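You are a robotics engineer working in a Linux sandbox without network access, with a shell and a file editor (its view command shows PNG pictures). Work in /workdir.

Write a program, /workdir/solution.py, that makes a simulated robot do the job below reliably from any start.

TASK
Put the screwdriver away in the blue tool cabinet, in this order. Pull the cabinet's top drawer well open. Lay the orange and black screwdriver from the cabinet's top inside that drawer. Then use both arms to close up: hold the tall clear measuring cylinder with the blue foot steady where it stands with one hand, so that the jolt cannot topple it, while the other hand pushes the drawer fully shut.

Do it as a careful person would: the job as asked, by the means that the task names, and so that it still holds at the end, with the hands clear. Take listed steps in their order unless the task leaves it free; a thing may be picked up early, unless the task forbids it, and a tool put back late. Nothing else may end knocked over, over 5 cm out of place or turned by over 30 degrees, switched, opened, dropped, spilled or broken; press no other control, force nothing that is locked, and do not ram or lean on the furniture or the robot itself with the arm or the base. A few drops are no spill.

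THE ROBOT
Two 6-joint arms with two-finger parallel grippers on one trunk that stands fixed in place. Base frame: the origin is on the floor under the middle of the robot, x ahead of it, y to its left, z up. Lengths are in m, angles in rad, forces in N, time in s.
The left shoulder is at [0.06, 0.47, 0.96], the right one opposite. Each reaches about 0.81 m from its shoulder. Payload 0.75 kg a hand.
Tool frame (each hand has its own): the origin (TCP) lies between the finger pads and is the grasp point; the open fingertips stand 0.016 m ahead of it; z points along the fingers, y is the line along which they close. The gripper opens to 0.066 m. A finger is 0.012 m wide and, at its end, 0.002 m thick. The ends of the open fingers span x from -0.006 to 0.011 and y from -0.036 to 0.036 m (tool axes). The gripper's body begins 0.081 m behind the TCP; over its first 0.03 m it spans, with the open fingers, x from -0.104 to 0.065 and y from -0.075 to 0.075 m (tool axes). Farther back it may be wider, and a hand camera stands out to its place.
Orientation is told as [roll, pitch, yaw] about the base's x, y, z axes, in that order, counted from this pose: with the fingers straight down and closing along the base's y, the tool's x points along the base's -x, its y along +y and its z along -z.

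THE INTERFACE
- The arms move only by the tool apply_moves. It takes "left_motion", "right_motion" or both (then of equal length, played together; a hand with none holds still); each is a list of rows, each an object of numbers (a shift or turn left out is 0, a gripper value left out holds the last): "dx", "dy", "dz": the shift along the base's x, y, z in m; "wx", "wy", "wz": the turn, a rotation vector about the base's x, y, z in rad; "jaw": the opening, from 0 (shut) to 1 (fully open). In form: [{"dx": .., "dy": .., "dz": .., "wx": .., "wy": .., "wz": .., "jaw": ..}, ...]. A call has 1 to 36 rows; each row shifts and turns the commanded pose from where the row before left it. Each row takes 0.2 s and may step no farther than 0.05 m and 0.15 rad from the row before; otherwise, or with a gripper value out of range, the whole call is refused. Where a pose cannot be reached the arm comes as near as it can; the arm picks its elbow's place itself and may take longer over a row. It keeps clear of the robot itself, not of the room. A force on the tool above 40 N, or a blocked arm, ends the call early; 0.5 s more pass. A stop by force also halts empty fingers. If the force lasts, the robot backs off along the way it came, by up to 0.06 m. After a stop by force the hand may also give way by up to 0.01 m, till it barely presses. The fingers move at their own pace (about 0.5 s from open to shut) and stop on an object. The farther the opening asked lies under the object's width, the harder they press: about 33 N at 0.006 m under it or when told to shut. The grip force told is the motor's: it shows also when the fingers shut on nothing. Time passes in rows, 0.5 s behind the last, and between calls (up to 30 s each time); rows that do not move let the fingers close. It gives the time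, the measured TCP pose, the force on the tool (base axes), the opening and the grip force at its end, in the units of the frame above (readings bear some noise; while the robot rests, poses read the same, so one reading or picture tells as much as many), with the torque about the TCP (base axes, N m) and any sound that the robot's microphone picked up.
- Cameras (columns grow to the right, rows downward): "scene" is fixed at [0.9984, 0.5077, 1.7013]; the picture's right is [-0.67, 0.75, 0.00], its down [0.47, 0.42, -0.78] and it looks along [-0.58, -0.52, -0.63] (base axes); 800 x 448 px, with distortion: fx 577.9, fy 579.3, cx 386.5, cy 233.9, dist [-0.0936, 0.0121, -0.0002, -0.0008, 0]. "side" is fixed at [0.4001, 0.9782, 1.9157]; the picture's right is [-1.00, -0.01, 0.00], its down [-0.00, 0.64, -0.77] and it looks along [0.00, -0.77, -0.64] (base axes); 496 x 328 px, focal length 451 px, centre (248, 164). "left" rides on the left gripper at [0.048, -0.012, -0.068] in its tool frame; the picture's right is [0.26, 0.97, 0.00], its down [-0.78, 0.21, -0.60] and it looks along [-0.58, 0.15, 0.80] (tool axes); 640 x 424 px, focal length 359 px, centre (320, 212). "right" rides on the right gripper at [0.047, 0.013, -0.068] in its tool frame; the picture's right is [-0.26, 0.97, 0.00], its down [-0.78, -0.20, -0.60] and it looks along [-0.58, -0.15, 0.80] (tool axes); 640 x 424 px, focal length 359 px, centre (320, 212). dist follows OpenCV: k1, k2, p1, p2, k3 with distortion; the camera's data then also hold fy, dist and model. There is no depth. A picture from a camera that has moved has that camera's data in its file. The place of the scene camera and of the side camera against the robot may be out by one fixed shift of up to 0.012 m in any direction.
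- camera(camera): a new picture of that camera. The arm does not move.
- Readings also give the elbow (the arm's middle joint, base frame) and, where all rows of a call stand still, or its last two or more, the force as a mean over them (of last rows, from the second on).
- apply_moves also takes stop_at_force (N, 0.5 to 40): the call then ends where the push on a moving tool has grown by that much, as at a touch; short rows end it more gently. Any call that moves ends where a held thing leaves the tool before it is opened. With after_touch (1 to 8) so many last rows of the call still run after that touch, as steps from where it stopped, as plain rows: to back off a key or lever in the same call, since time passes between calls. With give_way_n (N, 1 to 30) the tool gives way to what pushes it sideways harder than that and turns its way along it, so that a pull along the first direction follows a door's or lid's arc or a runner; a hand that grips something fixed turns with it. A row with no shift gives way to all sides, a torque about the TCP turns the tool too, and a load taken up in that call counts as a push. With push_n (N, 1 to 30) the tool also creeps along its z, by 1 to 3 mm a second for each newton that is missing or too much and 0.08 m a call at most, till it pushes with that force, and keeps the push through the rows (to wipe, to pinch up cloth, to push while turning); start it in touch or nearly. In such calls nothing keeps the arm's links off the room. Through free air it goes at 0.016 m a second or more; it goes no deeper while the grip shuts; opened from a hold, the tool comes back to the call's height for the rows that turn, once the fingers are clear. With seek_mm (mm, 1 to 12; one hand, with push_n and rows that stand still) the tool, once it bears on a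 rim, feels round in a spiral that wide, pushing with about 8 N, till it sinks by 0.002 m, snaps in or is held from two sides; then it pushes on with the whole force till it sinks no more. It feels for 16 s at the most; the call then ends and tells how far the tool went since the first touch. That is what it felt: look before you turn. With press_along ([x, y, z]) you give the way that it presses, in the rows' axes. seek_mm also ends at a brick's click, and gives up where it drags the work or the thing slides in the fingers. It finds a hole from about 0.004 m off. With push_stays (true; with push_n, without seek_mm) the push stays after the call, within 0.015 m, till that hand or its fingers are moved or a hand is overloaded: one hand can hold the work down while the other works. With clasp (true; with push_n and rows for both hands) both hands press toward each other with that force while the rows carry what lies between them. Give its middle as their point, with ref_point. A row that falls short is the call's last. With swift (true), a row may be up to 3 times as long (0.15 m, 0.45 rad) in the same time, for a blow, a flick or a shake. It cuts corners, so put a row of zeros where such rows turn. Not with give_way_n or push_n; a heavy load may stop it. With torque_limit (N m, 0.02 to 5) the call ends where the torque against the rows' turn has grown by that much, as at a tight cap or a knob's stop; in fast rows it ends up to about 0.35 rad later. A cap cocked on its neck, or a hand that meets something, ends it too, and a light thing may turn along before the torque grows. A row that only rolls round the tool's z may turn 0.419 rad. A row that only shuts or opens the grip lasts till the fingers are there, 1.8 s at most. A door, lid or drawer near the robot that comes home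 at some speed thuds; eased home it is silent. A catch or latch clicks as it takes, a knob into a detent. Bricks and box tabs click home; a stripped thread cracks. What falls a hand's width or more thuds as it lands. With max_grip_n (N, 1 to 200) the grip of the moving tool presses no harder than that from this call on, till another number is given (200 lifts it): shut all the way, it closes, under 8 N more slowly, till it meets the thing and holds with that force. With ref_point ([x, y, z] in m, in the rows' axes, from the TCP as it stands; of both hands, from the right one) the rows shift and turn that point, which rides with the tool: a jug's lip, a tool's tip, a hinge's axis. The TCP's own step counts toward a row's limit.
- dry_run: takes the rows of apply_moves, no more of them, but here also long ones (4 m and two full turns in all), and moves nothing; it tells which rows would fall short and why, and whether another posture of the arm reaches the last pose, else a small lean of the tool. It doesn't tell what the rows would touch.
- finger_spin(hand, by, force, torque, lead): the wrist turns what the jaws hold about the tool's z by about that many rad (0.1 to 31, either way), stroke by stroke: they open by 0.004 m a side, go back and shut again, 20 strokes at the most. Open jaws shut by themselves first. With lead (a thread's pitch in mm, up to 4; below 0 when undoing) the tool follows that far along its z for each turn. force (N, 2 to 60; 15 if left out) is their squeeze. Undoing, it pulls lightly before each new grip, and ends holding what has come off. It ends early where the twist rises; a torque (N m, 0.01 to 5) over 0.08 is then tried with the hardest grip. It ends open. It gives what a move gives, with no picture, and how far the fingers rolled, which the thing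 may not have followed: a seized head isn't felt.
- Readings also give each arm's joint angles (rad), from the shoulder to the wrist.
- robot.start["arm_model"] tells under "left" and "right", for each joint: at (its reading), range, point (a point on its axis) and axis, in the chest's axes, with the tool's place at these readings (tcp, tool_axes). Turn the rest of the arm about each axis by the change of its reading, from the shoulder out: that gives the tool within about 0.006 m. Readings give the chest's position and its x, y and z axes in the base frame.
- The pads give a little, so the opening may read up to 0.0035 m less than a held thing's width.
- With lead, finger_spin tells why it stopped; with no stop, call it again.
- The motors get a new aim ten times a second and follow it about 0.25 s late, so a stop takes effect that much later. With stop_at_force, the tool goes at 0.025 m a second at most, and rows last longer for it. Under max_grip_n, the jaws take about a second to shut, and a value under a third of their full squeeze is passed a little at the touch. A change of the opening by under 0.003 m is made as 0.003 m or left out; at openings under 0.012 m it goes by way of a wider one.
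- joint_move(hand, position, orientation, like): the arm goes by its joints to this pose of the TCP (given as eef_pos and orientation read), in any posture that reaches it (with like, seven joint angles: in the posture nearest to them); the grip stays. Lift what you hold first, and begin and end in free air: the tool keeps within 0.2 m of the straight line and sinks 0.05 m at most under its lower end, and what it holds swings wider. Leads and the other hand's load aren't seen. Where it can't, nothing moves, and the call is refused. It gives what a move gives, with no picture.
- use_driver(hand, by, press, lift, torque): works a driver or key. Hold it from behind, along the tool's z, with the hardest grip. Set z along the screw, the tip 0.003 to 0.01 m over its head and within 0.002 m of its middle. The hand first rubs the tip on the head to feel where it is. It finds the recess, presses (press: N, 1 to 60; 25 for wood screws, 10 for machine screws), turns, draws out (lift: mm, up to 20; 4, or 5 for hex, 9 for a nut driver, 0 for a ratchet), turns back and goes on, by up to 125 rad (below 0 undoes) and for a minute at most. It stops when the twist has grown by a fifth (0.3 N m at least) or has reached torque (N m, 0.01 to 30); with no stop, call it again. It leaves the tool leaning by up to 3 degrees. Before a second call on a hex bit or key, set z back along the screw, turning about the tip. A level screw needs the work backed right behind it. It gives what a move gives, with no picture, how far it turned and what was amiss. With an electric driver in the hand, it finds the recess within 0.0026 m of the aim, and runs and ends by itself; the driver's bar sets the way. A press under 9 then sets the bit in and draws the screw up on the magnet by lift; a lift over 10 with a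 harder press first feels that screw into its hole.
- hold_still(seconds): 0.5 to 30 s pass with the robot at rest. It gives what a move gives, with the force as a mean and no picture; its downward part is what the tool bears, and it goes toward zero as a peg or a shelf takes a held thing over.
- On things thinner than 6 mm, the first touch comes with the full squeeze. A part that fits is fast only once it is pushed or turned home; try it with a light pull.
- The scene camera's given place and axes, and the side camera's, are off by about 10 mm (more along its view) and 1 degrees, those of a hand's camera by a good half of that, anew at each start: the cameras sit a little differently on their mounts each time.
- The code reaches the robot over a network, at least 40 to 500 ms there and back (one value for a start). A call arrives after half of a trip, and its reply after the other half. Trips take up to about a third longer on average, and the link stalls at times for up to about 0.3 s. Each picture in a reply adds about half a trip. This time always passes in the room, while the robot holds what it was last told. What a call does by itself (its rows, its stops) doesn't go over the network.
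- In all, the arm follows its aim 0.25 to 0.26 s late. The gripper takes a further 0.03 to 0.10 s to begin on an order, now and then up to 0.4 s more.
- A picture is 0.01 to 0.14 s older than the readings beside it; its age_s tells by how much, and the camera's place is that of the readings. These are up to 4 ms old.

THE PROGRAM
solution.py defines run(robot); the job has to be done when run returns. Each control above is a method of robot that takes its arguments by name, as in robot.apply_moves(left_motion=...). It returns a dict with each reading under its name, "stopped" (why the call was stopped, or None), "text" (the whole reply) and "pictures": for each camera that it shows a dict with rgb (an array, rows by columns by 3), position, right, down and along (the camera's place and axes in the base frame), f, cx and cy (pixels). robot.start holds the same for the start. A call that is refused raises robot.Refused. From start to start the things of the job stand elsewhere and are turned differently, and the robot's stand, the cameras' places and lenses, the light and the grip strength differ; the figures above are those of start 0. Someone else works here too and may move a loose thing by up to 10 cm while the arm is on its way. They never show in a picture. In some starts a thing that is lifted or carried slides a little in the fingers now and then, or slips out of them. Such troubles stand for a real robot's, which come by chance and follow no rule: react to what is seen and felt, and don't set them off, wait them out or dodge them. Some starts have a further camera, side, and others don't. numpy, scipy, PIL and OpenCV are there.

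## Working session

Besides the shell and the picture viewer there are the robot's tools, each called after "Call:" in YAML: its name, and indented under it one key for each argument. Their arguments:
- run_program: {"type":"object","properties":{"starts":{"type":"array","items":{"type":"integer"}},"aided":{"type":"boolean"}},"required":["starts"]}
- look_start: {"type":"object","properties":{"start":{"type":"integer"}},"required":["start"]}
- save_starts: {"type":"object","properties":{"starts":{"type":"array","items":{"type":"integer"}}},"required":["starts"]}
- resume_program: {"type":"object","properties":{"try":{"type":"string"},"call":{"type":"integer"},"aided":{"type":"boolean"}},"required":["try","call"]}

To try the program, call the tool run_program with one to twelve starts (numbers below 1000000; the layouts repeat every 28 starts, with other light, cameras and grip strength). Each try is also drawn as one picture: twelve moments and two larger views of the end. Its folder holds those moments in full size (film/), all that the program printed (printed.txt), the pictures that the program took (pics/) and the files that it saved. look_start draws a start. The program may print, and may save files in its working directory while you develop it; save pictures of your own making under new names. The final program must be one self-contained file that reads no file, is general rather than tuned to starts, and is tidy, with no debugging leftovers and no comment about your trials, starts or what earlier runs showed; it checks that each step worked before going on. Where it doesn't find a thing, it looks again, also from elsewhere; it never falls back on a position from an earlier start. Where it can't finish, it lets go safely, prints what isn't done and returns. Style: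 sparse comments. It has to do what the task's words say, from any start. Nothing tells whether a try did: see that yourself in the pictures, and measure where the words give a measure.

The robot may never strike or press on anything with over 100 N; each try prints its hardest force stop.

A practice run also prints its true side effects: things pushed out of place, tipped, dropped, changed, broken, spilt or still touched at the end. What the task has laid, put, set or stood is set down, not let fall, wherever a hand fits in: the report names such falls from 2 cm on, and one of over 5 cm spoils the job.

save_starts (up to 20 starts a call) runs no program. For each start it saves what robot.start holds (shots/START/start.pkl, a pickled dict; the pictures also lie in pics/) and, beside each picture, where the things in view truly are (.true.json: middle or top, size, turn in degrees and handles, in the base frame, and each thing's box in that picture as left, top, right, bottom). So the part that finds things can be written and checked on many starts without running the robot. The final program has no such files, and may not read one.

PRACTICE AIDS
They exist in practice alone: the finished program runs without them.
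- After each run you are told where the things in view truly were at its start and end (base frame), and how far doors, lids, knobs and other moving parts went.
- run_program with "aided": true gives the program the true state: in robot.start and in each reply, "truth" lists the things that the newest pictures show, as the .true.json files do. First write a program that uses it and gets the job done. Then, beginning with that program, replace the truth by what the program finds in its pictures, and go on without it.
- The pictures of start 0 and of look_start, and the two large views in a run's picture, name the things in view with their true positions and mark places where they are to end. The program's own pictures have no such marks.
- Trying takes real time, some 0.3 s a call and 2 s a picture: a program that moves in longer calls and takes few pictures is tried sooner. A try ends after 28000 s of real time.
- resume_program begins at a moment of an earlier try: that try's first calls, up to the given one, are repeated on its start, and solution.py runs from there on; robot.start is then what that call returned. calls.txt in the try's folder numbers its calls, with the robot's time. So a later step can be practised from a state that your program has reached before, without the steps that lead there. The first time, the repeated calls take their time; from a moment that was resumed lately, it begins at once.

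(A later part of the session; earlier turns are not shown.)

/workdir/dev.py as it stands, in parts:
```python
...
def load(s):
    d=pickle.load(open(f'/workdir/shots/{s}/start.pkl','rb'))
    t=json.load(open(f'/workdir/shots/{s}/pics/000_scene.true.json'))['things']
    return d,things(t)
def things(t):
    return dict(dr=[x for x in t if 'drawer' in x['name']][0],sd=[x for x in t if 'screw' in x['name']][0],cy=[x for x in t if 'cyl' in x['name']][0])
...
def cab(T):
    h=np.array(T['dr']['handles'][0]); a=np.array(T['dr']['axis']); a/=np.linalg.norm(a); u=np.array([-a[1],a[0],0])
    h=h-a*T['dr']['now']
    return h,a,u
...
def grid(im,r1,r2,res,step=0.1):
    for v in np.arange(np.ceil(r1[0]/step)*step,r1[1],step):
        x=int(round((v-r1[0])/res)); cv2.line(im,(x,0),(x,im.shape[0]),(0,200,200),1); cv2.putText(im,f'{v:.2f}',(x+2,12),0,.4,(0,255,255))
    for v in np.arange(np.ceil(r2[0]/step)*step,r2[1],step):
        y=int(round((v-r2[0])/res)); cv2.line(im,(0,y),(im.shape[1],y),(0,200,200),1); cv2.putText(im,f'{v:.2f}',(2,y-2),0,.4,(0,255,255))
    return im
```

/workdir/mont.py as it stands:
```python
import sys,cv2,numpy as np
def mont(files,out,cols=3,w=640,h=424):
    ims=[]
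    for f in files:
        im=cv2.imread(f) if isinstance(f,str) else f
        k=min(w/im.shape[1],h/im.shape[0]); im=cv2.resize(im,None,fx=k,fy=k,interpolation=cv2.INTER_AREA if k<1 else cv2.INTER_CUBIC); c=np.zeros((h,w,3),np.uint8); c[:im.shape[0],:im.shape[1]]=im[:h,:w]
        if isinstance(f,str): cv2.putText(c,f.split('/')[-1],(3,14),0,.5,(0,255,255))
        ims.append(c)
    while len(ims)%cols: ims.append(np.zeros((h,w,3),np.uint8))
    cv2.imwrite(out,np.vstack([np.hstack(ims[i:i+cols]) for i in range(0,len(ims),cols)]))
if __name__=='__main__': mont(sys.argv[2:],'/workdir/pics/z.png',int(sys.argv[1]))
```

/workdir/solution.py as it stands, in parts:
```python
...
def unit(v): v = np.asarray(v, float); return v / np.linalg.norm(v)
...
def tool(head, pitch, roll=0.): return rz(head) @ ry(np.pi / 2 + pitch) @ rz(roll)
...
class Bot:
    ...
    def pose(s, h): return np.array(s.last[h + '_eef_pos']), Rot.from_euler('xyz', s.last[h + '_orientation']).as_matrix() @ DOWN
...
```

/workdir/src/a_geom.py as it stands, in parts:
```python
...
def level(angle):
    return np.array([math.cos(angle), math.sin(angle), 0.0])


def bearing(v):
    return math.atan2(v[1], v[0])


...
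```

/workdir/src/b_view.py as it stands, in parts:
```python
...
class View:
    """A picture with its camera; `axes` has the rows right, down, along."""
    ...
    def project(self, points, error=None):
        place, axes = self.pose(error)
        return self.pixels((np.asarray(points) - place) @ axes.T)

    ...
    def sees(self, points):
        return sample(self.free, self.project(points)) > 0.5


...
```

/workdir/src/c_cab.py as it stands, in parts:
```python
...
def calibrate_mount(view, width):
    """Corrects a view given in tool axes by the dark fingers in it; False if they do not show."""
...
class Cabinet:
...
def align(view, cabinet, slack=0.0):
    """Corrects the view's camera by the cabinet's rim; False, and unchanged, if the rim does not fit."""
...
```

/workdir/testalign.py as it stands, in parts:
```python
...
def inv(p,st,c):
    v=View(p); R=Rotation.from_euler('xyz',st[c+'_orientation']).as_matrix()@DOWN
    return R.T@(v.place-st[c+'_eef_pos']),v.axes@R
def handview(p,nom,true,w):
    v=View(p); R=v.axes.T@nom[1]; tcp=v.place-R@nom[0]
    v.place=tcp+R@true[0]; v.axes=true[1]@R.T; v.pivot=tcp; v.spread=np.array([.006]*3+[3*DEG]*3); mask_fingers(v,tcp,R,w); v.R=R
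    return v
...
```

Call:
run_program:
  starts: [16]

```text
start 16: the program ran to its end; ended at 94 s after 66 calls; force stops 0; side effects: none; picture: runs/009_start16/film.png
truly, at the start (base frame, m): top tool cabinet drawer middle [0.637, 0.07, 0.872], slid to 0.0 (shut 0.0, open 0.375); cross screwdriver middle [0.61, 0.107, 0.975], turned -91.0 degrees; 250 ml measuring cylinder middle [0.572, -0.218, 1.09], turned -112.0 degrees
truly, at the end (base frame, m): top tool cabinet drawer middle [0.637, 0.07, 0.872], slid to 0.0 (shut 0.0, open 0.375); cross screwdriver middle [0.61, 0.107, 0.975], turned -91.0 degrees; 250 ml measuring cylinder middle [0.572, -0.218, 1.09], turned -112.0 degrees
truly, parts that move: top tool cabinet drawer slides from 0 (shut) to 375 (open) mm: 0 at the start, 0 to 0 on the way, 0 at the end
t  58.6 err [-0.9  0.8 -9. ] dq [ 1.5  8.1 10.2 -3.6  1.6  2.5] F [-4.8 -0.3  0.8] None
[ -0. -10.   0.] t  59.9 err [-0.7  1.6 -9.5] dq [ 3.7  8.6  9.3 -3.   2.1  3. ] F [0.7 0.6 4.5] None
hold       t  62.9 err [ -0.8   1.4 -10.1] dq [ 3.7 10.6 10.3 -3.   2.1  2. ] F [0.  0.  2.3] None
jm         t  65.8 err [  2.7   0.3 -16.8] dq [-0.3 41.3 -5.8 -0.   7.5 -2. ] F [21.4  1.1  5.6] None
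hold       t  67.8 err [  1.9   0.2 -17.5] dq [-0.3 39.3 -0.8 -0.   4.5 -2. ] F [19.6  0.7  4.5] None
[  0.   0. -10.] t  69.1 err [  2.    0.1 -15.3] dq [-0.3 36.9 -4.3 -0.   5.3 -2. ] F [18.7  1.5  4.9] None
[  0.   0. -10.] t  70.6 err [  0.6   0.2 -14.6] dq [-0.3 34.5 -2.4 -0.   6.8 -2. ] F [18.6 -0.4  4.8] None
[  0.   0. -10.] t  72.0 err [  0.2   0.2 -13.2] dq [-0.3 29.  -1.  -0.   5.9 -2. ] F [16.7  0.5  4.3] None
[ 0.  0. 10.] t  73.3 err [ -1.5   0.1 -20.2] dq [-0.3 32.5 18.6 -0.  -5.2 -2. ] F [-4.3  0.4 -9.7] None
[ 0.  0. 10.] t  74.6 err [ -0.6  -0.  -21. ] dq [-0.3 34.9 16.7 -0.  -4.7 -2. ] F [-3.3  0.9 -9.6] None
[ 0.  0. 10.] t  75.9 err [ -0.6  -0.  -22.5] dq [-0.3 36.3 20.2  2.  -6.5 -2. ] F [ -1.7  -1.3 -10.2] None
[ 0.  0. 10.] t  77.1 err [ -1.   -0.1 -23.6] dq [-0.3 34.4 26.3  2.  -7.8 -2. ] F [ 0.1 -0.5 -9.8] None
[ 0.  0. -4.] t  78.3 err [ -0.7  -0.1 -18.9] dq [-0.3 34.5 10.8  2.   5.6 -2. ] F [ 6.2  0.3 -2.5] None
[ 0.  0. -4.] t  79.5 err [  1.3  -0.1 -15.3] dq [-0.3 32.4  0.7  2.   4.9 -2. ] F [20.  -0.1  6.2] None
[ 0.  0. -4.] t  80.6 err [  1.8   0.2 -13.7] dq [-0.3 32.1 -3.2  2.   6.1 -2. ] F [18.2  0.5  6.5] None
[-10.   0.  -0.] t  81.9 err [  2.7  -0.1 -16.7] dq [-0.3 40.7 -3.6  2.   4.9 -2. ] F [21.4 -0.   5.5] None
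[-10.   0.  -0.] t  83.2 err [  2.5  -0.1 -16.4] dq [-1.3 39.8 -2.1  2.   3.3 -2. ] F [20.4 -0.7  5.2] None
[10. -0.  0.] t  84.5 err [-2.5 -0.3 -7.9] dq [-0.3  4.7 17.4  2.  -4.1 -2. ] F [-16.9   0.1  -8. ] None
[10. -0.  0.] t  85.7 err [-2.2  0.  -7.1] dq [-0.3  3.1 19.8  2.  -7.9 -2. ] F [-18.5   0.1  -7.9] None
[ 0. 10. -0.] t  87.0 err [-1.9 -1.9 -6.6] dq [-5.3  3.7 14.3  4.3 -5.1 -7.6] F [-14.   -1.1  -5.2] None
[ 0. 10. -0.] t  88.3 err [-1.6 -1.4 -7. ] dq [-4.4  4.4 15.1  5.5 -5.8 -7.1] F [-18.   -1.8  -7.1] None
[ -0. -10.   0.] t  89.6 err [-1.1  1.6 -6.7] dq [ 3.7  7.7 11.3  1.3 -5.1  1.4] F [-5.6  0.3 -0.9] None
[ -0. -10.   0.] t  90.9 err [-0.7  1.8 -6.6] dq [ 3.7  8.1 10.8 -0.  -2.9  2. ] F [-9.2  0.5 -3.4] None
hold       t  93.8 err [-0.5  1.4 -6.5] dq [ 3.7  8.1  8.8 -0.  -2.9  2. ] F [-6.9  0.8 -2.7] None
```

```bash
cd /workdir; head -42 $(ls -d runs/*/ | tail -1)printed.txt
```

```text
jm         t   3.7 err [  1.7   2.2 -23.8] dq [ 1.7 33.2  0.1  3.   5.7 -5. ] F [22.8  0.2  6.9] None
hold       t   5.6 err [  1.4   1.6 -24.3] dq [ 1.7 33.2  3.1  3.   3.7 -7. ] F [20.4  1.3  3.7] None
[  0.   0. -10.] t   6.8 err [  1.7   1.7 -22.8] dq [ 1.7 33.1 -2.6  5.   7.5 -7. ] F [22.5  0.7  6.5] None
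[  0.   0. -10.] t   8.2 err [  0.5   1.6 -24.7] dq [ 1.7 33.2  3.   5.   5.9 -7. ] F [23.9  1.4  5. ] None
[  0.   0. -10.] t   9.5 err [  0.1   1.4 -23. ] dq [ 1.7 30.6  3.5  5.   4.  -9. ] F [22.6  0.7  4.7] None
[ 0.  0. 10.] t  10.8 err [ -0.9   1.5 -30.9] dq [ 1.7 32.2 22.   5.  -5.1 -7. ] F [-13.2   0.6  -7.5] None
[ 0.  0. 10.] t  12.1 err [ -0.9   1.2 -32.7] dq [-0.3 32.1 25.4  5.  -6.5 -7. ] F [-12.7   0.4  -8.1] None
[ 0.  0. 10.] t  13.4 err [ -0.1   0.8 -29.9] dq [-0.3 30.2 20.1  5.  -3.3 -7. ] F [-14.9   1.4  -8.2] None
[ 0.  0. 10.] t  14.7 err [  0.3   1.  -27.7] dq [-0.3 27.2 22.8  3.  -6.9 -7. ] F [-18.6   1.1  -8.7] None
[ 0.  0. -4.] t  15.8 err [  1.    0.7 -22.6] dq [-0.3 28.1  6.   5.   5.  -7. ] F [12.8 -0.3  2. ] None
[ 0.  0. -4.] t  16.9 err [  1.6   0.7 -20.5] dq [-0.3 29.6 -3.1  5.   6.5 -7. ] F [20.6  0.1  6.6] None
[ 0.  0. -4.] t  18.1 err [  1.4   0.7 -22.1] dq [-0.3 30.8  2.5  5.   3.8 -7. ] F [21.3  0.1  6.8] None
[-10.   0.  -0.] t  19.4 err [  2.4   0.4 -36.9] dq [-0.3 52.6  1.6  7.   1.9 -9. ] F [33.8  1.   4. ] None
[-10.   0.  -0.] t  20.8 err [  2.4   0.8 -36.5] dq [ -0.3  52.5   3.9   7.    1.7 -10. ] F [30.7  1.1  2.3] None
[10. -0.  0.] t  22.1 err [ -1.6   0.5 -12.5] dq [-0.3  5.6 20.6  7.  -5.1 -9. ] F [-28.9   1.   -7.1] None
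[10. -0.  0.] t  23.4 err [ -2.    0.5 -12.6] dq [-0.3  2.8 28.5  5.  -8.2 -9. ] F [-29.9   0.3  -7.5] None
[ 0. 10. -0.] t  24.7 err [ -1.2  -2.6 -12.2] dq [ -6.9   5.3  22.4  11.1  -6.8 -15.5] F [-17.6  -1.4  -3.6] None
[ 0. 10. -0.] t  26.0 err [ -1.7  -2.7 -12.1] dq [ -5.5   3.7  25.2  11.   -7.6 -14.8] F [-25.7  -1.7  -7.2] None
[ -0. -10.   0.] t  27.4 err [ -1.2   1.7 -12.1] dq [ 2.1  5.3 19.4  4.1 -3.8 -4.5] F [-20.    0.9  -3.3] None
[ -0. -10.   0.] t  28.7 err [ -1.1   2.2 -12.2] dq [ 1.7  7.8 16.5  3.  -3.2 -5. ] F [-22.5   0.7  -4. ] None
hold       t  31.5 err [ -0.8   1.8 -12. ] dq [ 1.7  7.8 14.5  3.  -3.2 -5. ] F [-17.4   0.6  -3.2] None
jm         t  34.7 err [  2.8   0.4 -31.8] dq [ 1.7 54.  -8.1 -2.   9.1 -3. ] F [36.7  0.   7.3] None
hold       t  36.7 err [  2.5   0.3 -31.7] dq [ 1.7 52.  -2.1 -2.   6.1 -3. ] F [32.6 -0.4  7. ] None
[  0.   0. -10.] t  38.0 err [  2.1   0.3 -32.3] dq [ 1.7 51.1 -0.2 -2.   5.1 -3. ] F [34.1 -0.5  7.1] None
[  0.   0. -10.] t  39.4 err [  1.4   0.5 -31.3] dq [ 1.7 49.9 -0.9 -2.   7.1 -3. ] F [34.  -0.2  5.8] None
[  0.   0. -10.] t  40.7 err [  0.9   0.2 -31.4] dq [-0.3 49.6 -1.  -2.   5.4 -3. ] F [33.4 -0.2  4.4] None
[ 0.  0. 10.] t  42.1 err [ -0.3   0.3 -36.2] dq [-0.3 46.9 20.1 -2.  -4.9 -2. ] F [ -4.1   0.4 -10. ] None
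[ 0.  0. 10.] t  43.3 err [  0.5   0.2 -32.4] dq [-0.3 42.1 17.8 -2.  -3.9 -2. ] F [-6.9 -0.3 -9.5] None
[ 0.  0. 10.] t  44.7 err [  0.2   0.1 -30.2] dq [-0.3 35.  23.9 -2.  -5.9 -2. ] F [-8.7 -0.8 -9.6] None
[ 0.  0. 10.] t  45.9 err [  0.2  -0.  -25.2] dq [-0.3 25.  26.3 -2.  -7.3 -2. ] F [-15.2  -0.3  -9.3] None
[ 0.  0. -4.] t  47.0 err [  1.1   0.1 -20.7] dq [-0.3 29.4  5.  -2.   2.6 -2. ] F [24.   0.7  9.2] None
[ 0.  0. -4.] t  48.2 err [  1.2  -0.1 -20.5] dq [-0.3 33.3  0.7 -2.   7.1 -2. ] F [25.1 -0.1  8.4] None
[ 0.  0. -4.] t  49.3 err [  1.8   0.  -22.9] dq [-0.3 34.6  2.3 -2.   3.1 -2. ] F [25.  -0.1  7.4] None
[-10.   0.  -0.] t  50.5 err [  3.2  -0.  -30.2] dq [-0.3 52.6 -6.4 -2.   6.8 -2. ] F [32.   0.5  7. ] None
[-10.   0.  -0.] t  51.9 err [  2.5   0.  -29.5] dq [-0.3 50.7 -3.6 -2.   6.9 -3. ] F [31.1 -0.7  7. ] None
[10. -0.  0.] t  53.2 err [-2.4  0.2 -9.7] dq [-0.3  2.6 21.6 -2.  -3.2 -2. ] F [-27.    0.   -8.6] None
[10. -0.  0.] t  54.5 err [-1.8  0.1 -9.3] dq [-0.3  1.6 23.3 -2.  -4.9 -2. ] F [-29.6  -1.  -10.6] None
[ 0. 10. -0.] t  55.8 err [-1.3 -1.7 -9.6] dq [-3.5  5.1 17.2  1.4 -2.4 -4.5] F [-30.3  -0.9 -10.3] None
[ 0. 10. -0.] t  57.3 err [-1.3 -1.5 -9. ] dq [-1.7  6.5 14.1  1.7  0.1 -4. ] F [-29.   -2.2  -9.8] None
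[ -0. -10.   0.] t  58.6 err [-0.9  0.8 -9. ] dq [ 1.5  8.1 10.2 -3.6  1.6  2.5] F [-4.8 -0.3  0.8] None
[ -0. -10.   0.] t  59.9 err [-0.7  1.6 -9.5] dq [ 3.7  8.6  9.3 -3.   2.1  3. ] F [0.7 0.6 4.5] None
hold       t  62.9 err [ -0.8   1.4 -10.1] dq [ 3.7 10.6 10.3 -3.   2.1  2. ] F [0.  0.  2.3] None
```

```bash
cd /workdir
python3 - <<'E'
import glob,pickle
exec(open('testalign.py').read().split("if __name__")[0])
views=[]
for d in sorted(glob.glob('runs/006_*'))+sorted(glob.glob('runs/007_*')):
    L=pickle.load(open(d+'/log.pkl','rb')); st=L[0][1]; T=dev.things(st['truth']); h,a,u=dev.cab(T); cab=Cabinet(h[0],h[1],bearing(a))
    nom={c:inv(st['pictures'][c],st,c) for c in('left','right')}; true={}
    for t,r in L:
        if t=='fing':
            (c,p),=r['pictures'].items(); v=View(p); v.place,v.axes=nom[c]; v.pivot=v.place; ok=calibrate_mount(v,.066); true[c]=v.pose()
    for t,r in L:
        if t=='pic':
            (c,p),=r['pictures'].items(); v=handview(p,nom[c],true[c],.066)
            if align(v,cab): views.append((d,c,p,{k:getattr(v,k) for k in('place','axes','pivot','error','spread')},(v.free*255).astype(np.uint8),(h[0],h[1],bearing(a)),T))
pickle.dump(views,open('handviews.pkl','wb'))
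ims=[]
for d,c,p,st,free,cp,T in views:
    v=View(p); v.__dict__.update(st); v.free=free/np.float32(255)
    hd=np.array(T['sd']['handles'][0]); e=level(T['sd']['yaw']*DEG); ray=unit(hd-v.place)
    if abs(ray@e)<.45 and v.sees([hd-e*.05,hd+e*.15]).all() and np.linalg.norm(hd-v.place)<.5:
        n=unit(np.cross(ray,e)); A,B=np.meshgrid(np.arange(-.07,.17,.0004),np.arange(-.03,.03,.0004))
        uv=v.project(hd+A[...,None]*e+B[...,None]*n).astype(np.float32); im=cv2.convertScaleAbs(cv2.remap(np.ascontiguousarray(p['rgb'][...,::-1]),uv,None,cv2.INTER_CUBIC),alpha=1.6)
        ims.append(dev.grid(im,(-.07,.17),(-.03,.03),.0004,.02)); print(round(ray@e,2),end=' ')
print(len(ims)); mont(ims[:9],'pics/z.png',3,600,150)
E
```

```text
0.09 -0.45 -0.25 -0.25 -0.2 -0.12 -0.2 -0.09 0.25 9
```

View /workdir/pics/z.png

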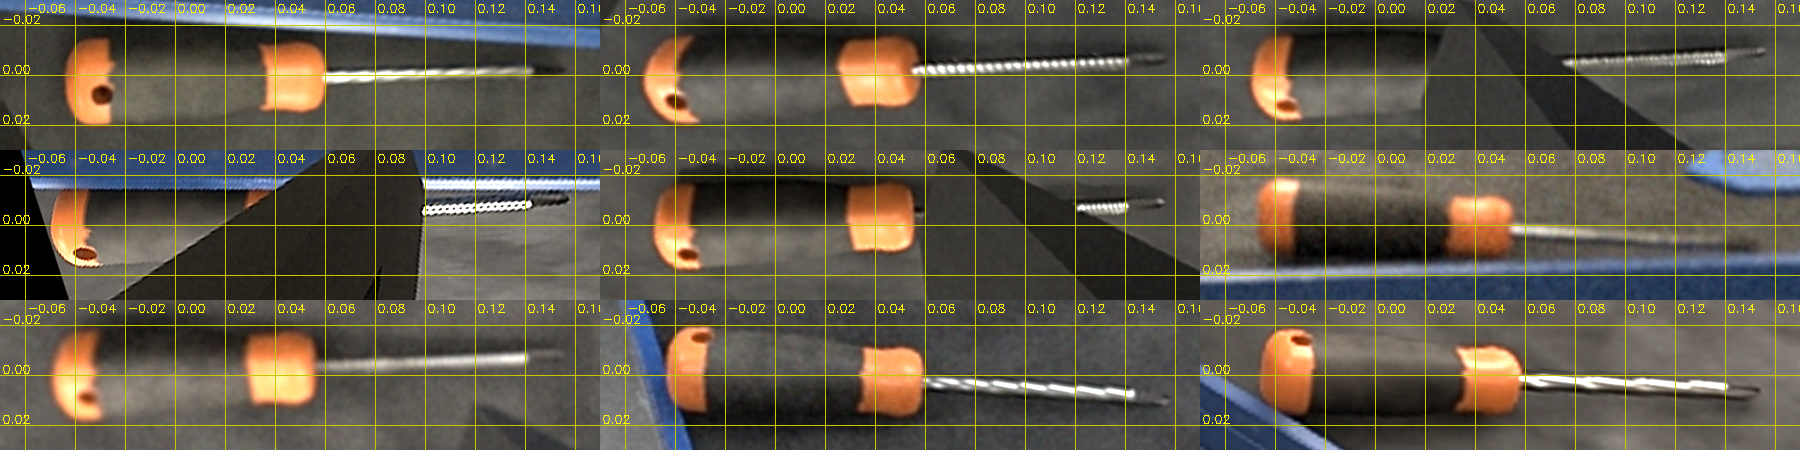

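```bash
cd /workdir; ls; cat src/a_geom.py src/b_view.py src/c_cab.py
```

```text
dev.py
exp
fitcab.py
fitfing.py
fixedcams.pkl
handviews.pkl
mont.py
mounts.pkl
pics
reach.py
runs
shots
solution.py
src
start0
tab.py
testalign.py
"""Put the screwdriver into the cabinet's top drawer, then shut it while holding the cylinder."""
import math

import cv2
import numpy as np
from scipy.optimize import least_squares
from scipy.spatial.transform import Rotation

UP = np.array([0.0, 0.0, 1.0])
DEG = math.pi / 180


class Trouble(Exception):
    """A step that cannot be finished."""


# ---------------------------------------------------------------- geometry

def unit(v):
    v = np.asarray(v, float)
    return v / np.linalg.norm(v, axis=-1, keepdims=True)


def wrap(angle):
    return (angle + math.pi) % (2 * math.pi) - math.pi


def level(angle):
    return np.array([math.cos(angle), math.sin(angle), 0.0])


def bearing(v):
    return math.atan2(v[1], v[0])


def rot_z(angle):
    c, s = math.cos(angle), math.sin(angle)
    return np.array([[c, -s, 0], [s, c, 0], [0, 0, 1.0]])


def rot_y(angle):
    c, s = math.cos(angle), math.sin(angle)
    return np.array([[c, 0, s], [0, 1.0, 0], [-s, 0, c]])


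def turn(vector):
    return cv2.Rodrigues(np.asarray(vector, float))[0]


def turn_between(a, b):
    return Rotation.from_matrix(b @ a.T).as_rotvec()


def aim(heading, dip, roll=0.0):
    """Tool axes for fingers that point `dip` under the horizon."""
    return rot_z(heading) @ rot_y(math.pi / 2 + dip) @ rot_z(roll)


def line(a, b, count):
    return np.linspace(np.asarray(a, float), np.asarray(b, float), count)


# ---------------------------------------------------------------- pictures

class View:
    """A picture with its camera; `axes` has the rows right, down, along."""

    def __init__(self, picture):
        self.rgb = np.asarray(picture['rgb'])[..., :3].astype(np.float32)
        self.place = np.array(picture['position'], float)
        self.axes = Rotation.from_matrix([picture[k] for k in ('right', 'down', 'along')]).as_matrix()
        self.focal = np.array([picture['f'], picture.get('fy', picture['f'])], float)
        self.centre = np.array([picture['cx'], picture['cy']], float) - 0.5
        self.dist = np.array(picture.get('dist', np.zeros(5)), float)
        self.pivot = self.place.copy()
        self.error = np.zeros(6)
        self.spread = np.array([0.012] * 3 + [1.0 * DEG] * 3)
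        self.free = np.ones(self.rgb.shape[:2], np.float32)
        r, g, b = cv2.split(cv2.GaussianBlur(self.rgb, (0, 0), 0.8))
        self.light = np.log(r + g + b + 15)
        self.blue = (b - r) / (b + r + 16)
        self.orange = (r - g) / (r + g + 16)

    def pixels(self, q):
        """Pixels of points given in the camera's axes; far outside for those it cannot see."""
        depth = np.maximum(q[..., 2], 1e-4)
        x, y = q[..., 0] / depth, q[..., 1] / depth
        k1, k2, p1, p2, k3 = self.dist
        r2 = np.minimum(x * x + y * y, 2.0)
        gain = 1 + r2 * (k1 + r2 * (k2 + r2 * k3))
        x, y = (x * gain + 2 * p1 * x * y + p2 * (r2 + 2 * x * x),
                y * gain + 2 * p2 * x * y + p1 * (r2 + 2 * y * y))
        return np.clip(np.stack([x, y], -1) * self.focal + self.centre, -9000, 9000)

    def pose(self, error=None):
        """The camera's place and axes after a shift and a turn about the pivot."""
        error = self.error if error is None else error
        swing = turn(error[3:])
        return self.pivot + error[:3] + swing @ (self.place - self.pivot), self.axes @ swing.T

    def project(self, points, error=None):
        place, axes = self.pose(error)
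        return self.pixels((np.asarray(points) - place) @ axes.T)

    def on_plane(self, pixels, height):
        flat = (np.asarray(pixels, float).reshape(-1, 1, 2) - self.centre) / self.focal
        flat = cv2.undistortPoints(flat, np.eye(3), self.dist).reshape(-1, 2)
        place, axes = self.pose()
        rays = np.c_[flat, np.ones(len(flat))] @ axes
        return place + rays * ((height - place[2]) / np.minimum(rays[:, 2], -1e-3))[:, None]

    def sees(self, points):
        return sample(self.free, self.project(points)) > 0.5


def sample(image, pixels):
    """Image values at any array of pixels; 0 outside."""
    flat = np.asarray(pixels, np.float32).reshape(-1, 2)
    padded = np.zeros((len(flat) // 1024 + 1, 1024, 2), np.float32)
    padded.reshape(-1, 2)[:len(flat)] = flat
    values = cv2.remap(image, padded, None, cv2.INTER_LINEAR, borderValue=0)
    return values.reshape(-1)[:len(flat)].reshape(np.shape(pixels)[:-1])


def find_steps(image, free, pixels, normals, reach):
    """Along each normal, the offset and height of the strongest rise in the image."""
    offsets = np.arange(-reach - 2, reach + 2.1, 0.5)
    spots = pixels[:, None] + offsets[:, None] * normals[:, None]
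    values, usable = sample(image, spots), sample(free, spots) > 0.99
    rise = (values[:, 6:] - values[:, :-6]) * (usable[:, 6:] & usable[:, :-6])
    offsets = offsets[3:-3]
    best = np.argmax((rise * (1 - 0.4 * (offsets / reach) ** 2))[:, 1:-1], axis=1) + 1
    before, peak, after = (rise[np.arange(len(rise)), best + k] for k in (-1, 0, 1))
    fine = np.clip((after - before) / np.maximum(2 * (2 * peak - before - after), 1e-6), -1, 1)
    return offsets[best] + 0.5 * fine, peak * (np.minimum(before, after) > 0)


def edge_normals(project, points, tangents, outward):
    """Pixels of edge points, and picture normals that point to the side `outward` leads to."""
    pixels = project(points)
    along = project(points + 1e-3 * tangents) - pixels + 1e-9
    normals = unit(along[:, ::-1] * [1, -1])
    side = np.sum((project(points + 1e-3 * outward) - pixels) * normals, axis=1)
    return pixels, normals * np.where(side < 0, -1, 1)[:, None]


def edge_set(edges):
    """Points, tangents and outward directions of edges given as (from, to, outward, count)."""
    rows = [np.c_[line(a, b, n + 2)[1:-1], np.tile(np.r_[unit(np.subtract(b, a)), out], (n, 1))]
            for a, b, out, n in edges]
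    return np.split(np.vstack(rows), 3, axis=1)


def distance_to(mask):
    return cv2.distanceTransform((~mask).astype(np.uint8), cv2.DIST_L2, 3)


# ---------------------------------------------------------------- hand cameras

def finger_outline(width, side):
    """Corners of a finger's outline in tool axes: root, three at the tip, root."""
    y = width / 2
    return np.array([[-0.011, y + 0.0028, -0.014], [-0.001, y + 0.0002, 0.016], [0.0086, y + 0.0002, 0.016],
                     [0.0086, y + 0.0024, 0.016], [0.0129, y + 0.0104, -0.004]]) * [1, side, 1]


def calibrate_mount(view, width):
    """Corrects a view given in tool axes by the dark fingers in it; False if they do not show."""
    edges = []
    for side in (-1, 1):
        c = finger_outline(width, side)
        edges += [(c[0], c[1], (-1, -side, 0), 12), (c[1], c[2], (0, -side, 1), 8), (c[3], c[4], (1, side, 1), 12)]
    points, tangents, outward = edge_set(edges)
    _, normals = edge_normals(view.project, points, tangents, outward)
    steps = np.arange(-0.021, 0.0211, 0.0015)
    shifts = np.stack(np.meshgrid(steps, steps, steps), -1).reshape(-1, 3)
    spots, soft = view.project(points - shifts[:, None]), cv2.GaussianBlur(view.light, (0, 0), 3)
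    contrast = (sample(soft, spots + 5 * normals) - sample(soft, spots - 5 * normals)).clip(-1, 1)
    error = np.r_[shifts[np.argmax(contrast.mean(1))], 0, 0, 0]
    spread = np.array([0.008] * 3 + [0.2 * DEG] * 3)
    for reach in (12, 6, 4):
        pixels, normals = edge_normals(lambda p: view.project(p, error), points, tangents, outward)
        offsets, heights = find_steps(view.light, view.free, pixels, normals, reach)
        found, good = pixels + offsets[:, None] * normals, heights > 0.2
        fit = least_squares(lambda e: np.r_[np.sum((view.project(points, e) - found) * normals, 1) * good, e / spread],
                            error, loss='soft_l1', x_scale=spread)
        error = fit.x
    if np.mean(good & (abs(fit.fun[:-6]) < 2.5)) < 0.75:
        return False
    view.error = error
    return True


def mask_fingers(view, tcp, axes, width):
    for side in (-1, 1):
        c = view.project(tcp + finger_outline(width, side) @ axes.T)
        shape = [c[1] + 900 * unit(c[0] - c[1]), c[1], c[2], c[3], c[3] + 900 * unit(c[4] - c[3])]
        shape = np.array(shape, np.int32)
        cv2.fillPoly(view.free, [shape], 0)
        cv2.polylines(view.free, [shape], True, 0, 13)


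# ---------------------------------------------------------------- the cabinet
# Cabinet axes: x out along the drawer's travel, y along its pull, origin under the shut pull's middle.

TOP = 0.960
RIM_TOP, RIM_WIDTH = 0.965, 0.012
FACE, BACK, HALF_WIDTH = -0.033, -0.493, 0.340
PULL_HEIGHT, PULL_TOP = 0.912, 0.926
DRAWER_FLOOR, DRAWER_HALF_WIDTH, DRAWER_FRONT = 0.852, 0.300, -0.051


def rim_sides(inset):
    """Ends and outward direction of the four sides of the top, `inset` inside its outline."""
    front, back, half = FACE - inset, BACK + inset, HALF_WIDTH - inset
    return [(np.array(a), np.array(b), np.array(out, float)) for a, b, out in (
        ((front, -half, 0), (front, half, 0), (1, 0, 0)), ((back, -half, 0), (back, half, 0), (-1, 0, 0)),
        ((front, half, 0), (back, half, 0), (0, 1, 0)), ((front, -half, 0), (back, -half, 0), (0, -1, 0)))]


def rim_ring(inset, height, count):
    return np.vstack([line(a, b, count) for a, b, _ in rim_sides(inset)]) + height * UP


class Cabinet:
    def __init__(self, x, y, yaw):
        self.origin, self.axes = np.array([x, y, 0.0]), rot_z(yaw)
        self.yaw, self.out = yaw, level(yaw)

    def to_base(self, points):
        return self.origin + np.asarray(points) @ self.axes.T

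    def to_own(self, points):
        return (np.asarray(points) - self.origin) @ self.axes

    def rim_edges(self, eye):
        """The rim's edges that are seen from `eye`, in cabinet axes, with the blue on their outward side."""
        eye, edges = self.to_own(eye), []
        for a, b, out in rim_sides(RIM_WIDTH):
            if (eye - a) @ out < 0:
                lift = RIM_TOP * UP + RIM_WIDTH * out
                edges += [(a + TOP * UP, b + TOP * UP, out, 40), (a + lift, b + lift, -out, 20)]
            else:
                edges.append((a + RIM_TOP * UP, b + RIM_TOP * UP, out, 40))
        return edge_set(edges)


def paint_maps(view):
    """Distances in pixels to the nearest blue paint and to the nearest dark grey."""
    return distance_to(view.blue > 0.17), distance_to((view.blue < 0.1) & (view.light < math.log(400)))


def rim_cost(view, maps, paint_pixels, mat_pixels, limit):
    cost = 0
    for distances, pixels in zip(maps, (paint_pixels, mat_pixels)):
        seen = sample(view.free, pixels)
        cost = cost + (seen * np.minimum(sample(distances, pixels) / limit, 1) + 0.35 * (1 - seen)).mean(-1)
    return cost


def guess_cabinet(view):
    """The place and turn on the floor at which the rim fits the picture best."""
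    maps = paint_maps(view)
    paint = rim_ring(RIM_WIDTH / 2, RIM_TOP, 14)
    mat = np.vstack([rim_ring(inset, TOP, 6) for inset in (0.03, 0.1, 0.2)])
    middle = np.array([(FACE + BACK) / 2, 0, 0])
    grid = np.stack(np.meshgrid(np.arange(0.35, 1.3, 0.02), np.arange(-0.8, 0.8, 0.02), [0]), -1).reshape(-1, 1, 3)
    best = (math.inf, None, None)
    for yaw in np.arange(90, 270, 4) * DEG:
        spots = [view.project(grid + (p - middle) @ rot_z(yaw).T) for p in (paint, mat)]
        cost = rim_cost(view, maps, *spots, 10)
        if cost.min() < best[0]:
            best = (cost.min(), grid[np.argmin(cost), 0], yaw)
    _, centre, yaw = best
    yaw += math.pi * (level(yaw) @ centre > 0)
    return Cabinet(*(centre - rot_z(yaw) @ middle)[:2], yaw)


def search_view(view, cabinet, spread):
    """Coarse search for the camera error that lays the rim onto the blue in the picture."""
    maps, random = paint_maps(view), np.random.default_rng(0)
    rings = (rim_ring(RIM_WIDTH / 2, RIM_TOP, 20), np.vstack([rim_ring(d, TOP, 12) for d in (0.024, 0.05)]))
    rings = [cabinet.to_base(ring) - view.pivot for ring in rings]
    middle, scatter = view.error, np.diag((1.5 * spread) ** 2)
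    for limit in (30, 20, 14, 10, 7, 5, 4):
        errors = random.multivariate_normal(middle, scatter, 700)
        swings = Rotation.from_rotvec(errors[:, 3:]).as_matrix()
        spots = [view.pixels(((ring - errors[:, None, :3]) @ swings + view.pivot - view.place) @ view.axes.T)
                 for ring in rings]
        cost = rim_cost(view, maps, *spots, limit) + 0.002 * np.sum(((errors - view.error) / spread) ** 2, 1)
        elite = errors[np.argsort(cost)[:50]]
        middle, scatter = elite.mean(0), 1.3 * np.cov(elite.T)
    view.error = middle


def trace_rim(view, cabinet, reach):
    """Rim points with the pixels and normals at which they were found, and how many were in sight."""
    points, tangents, outward = cabinet.rim_edges(view.place)
    pixels, normals = edge_normals(lambda p: view.project(cabinet.to_base(p)), points, tangents, outward)
    offsets, heights = find_steps(view.blue, view.free, pixels, normals, reach)
    good = heights > 0.09
    return points[good], (pixels + offsets[:, None] * normals)[good], normals[good], np.sum(sample(view.free, pixels))


def rim_misfit(view, error, cabinet, trace):
    points, pixels, normals, _ = trace
    return np.sum((view.project(cabinet.to_base(points), error) - pixels) * normals, 1)


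def soften(misfit, scale):
    return np.sign(misfit) * np.sqrt(np.log1p((misfit / scale) ** 2)) * 0.6


def align(view, cabinet, slack=0.0):
    """Corrects the view's camera by the cabinet's rim; False, and unchanged, if the rim does not fit."""
    spread = np.hypot(view.spread, [slack, slack, 0, 0, 0, slack])
    first, best = view.error, (0, None)
    for search in (True, False):
        view.error = first
        if search:
            search_view(view, cabinet, spread)
        for reach in (10, 6, 4, 3):
            trace = trace_rim(view, cabinet, reach)
            view.error = least_squares(
                lambda e: np.r_[soften(rim_misfit(view, e, cabinet, trace), reach / 2.5), (e - first) / spread],
                view.error, x_scale=spread, max_nfev=15).x
        fitting = np.sum(abs(rim_misfit(view, view.error, cabinet, trace)) < 1.5)
        score = fitting - np.sum(((view.error - first) / spread) ** 2)
        if score > best[0] and fitting > max(15, 0.45 * trace[3]):
            best = (score, view.error)
            if fitting > 0.7 * trace[3]:
                break
    view.error = first if best[1] is None else best[1]
    return best[1] is not None


def settle_cabinet(views, cabinet):
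    """The cabinet's pose that asks the least error of all these aligned views together."""
    traces = [trace_rim(view, cabinet, 3) for view in views]
    spread = np.concatenate([view.spread for view in views])

    def misfit(x):
        moved, errors = Cabinet(*x[:3]), x[3:].reshape(-1, 6)
        rims = [soften(rim_misfit(v, e, moved, t), 1.2) for v, e, t in zip(views, errors, traces)]
        return np.concatenate(rims + [x[3:] / spread])

    start = np.concatenate([[*cabinet.origin[:2], cabinet.yaw]] + [view.error for view in views])
    x = least_squares(misfit, start, x_scale=np.r_[[0.01] * 3, spread], max_nfev=60).x
    for view, error in zip(views, x[3:].reshape(-1, 6)):
        view.error = error
    return Cabinet(*x[:3])
```

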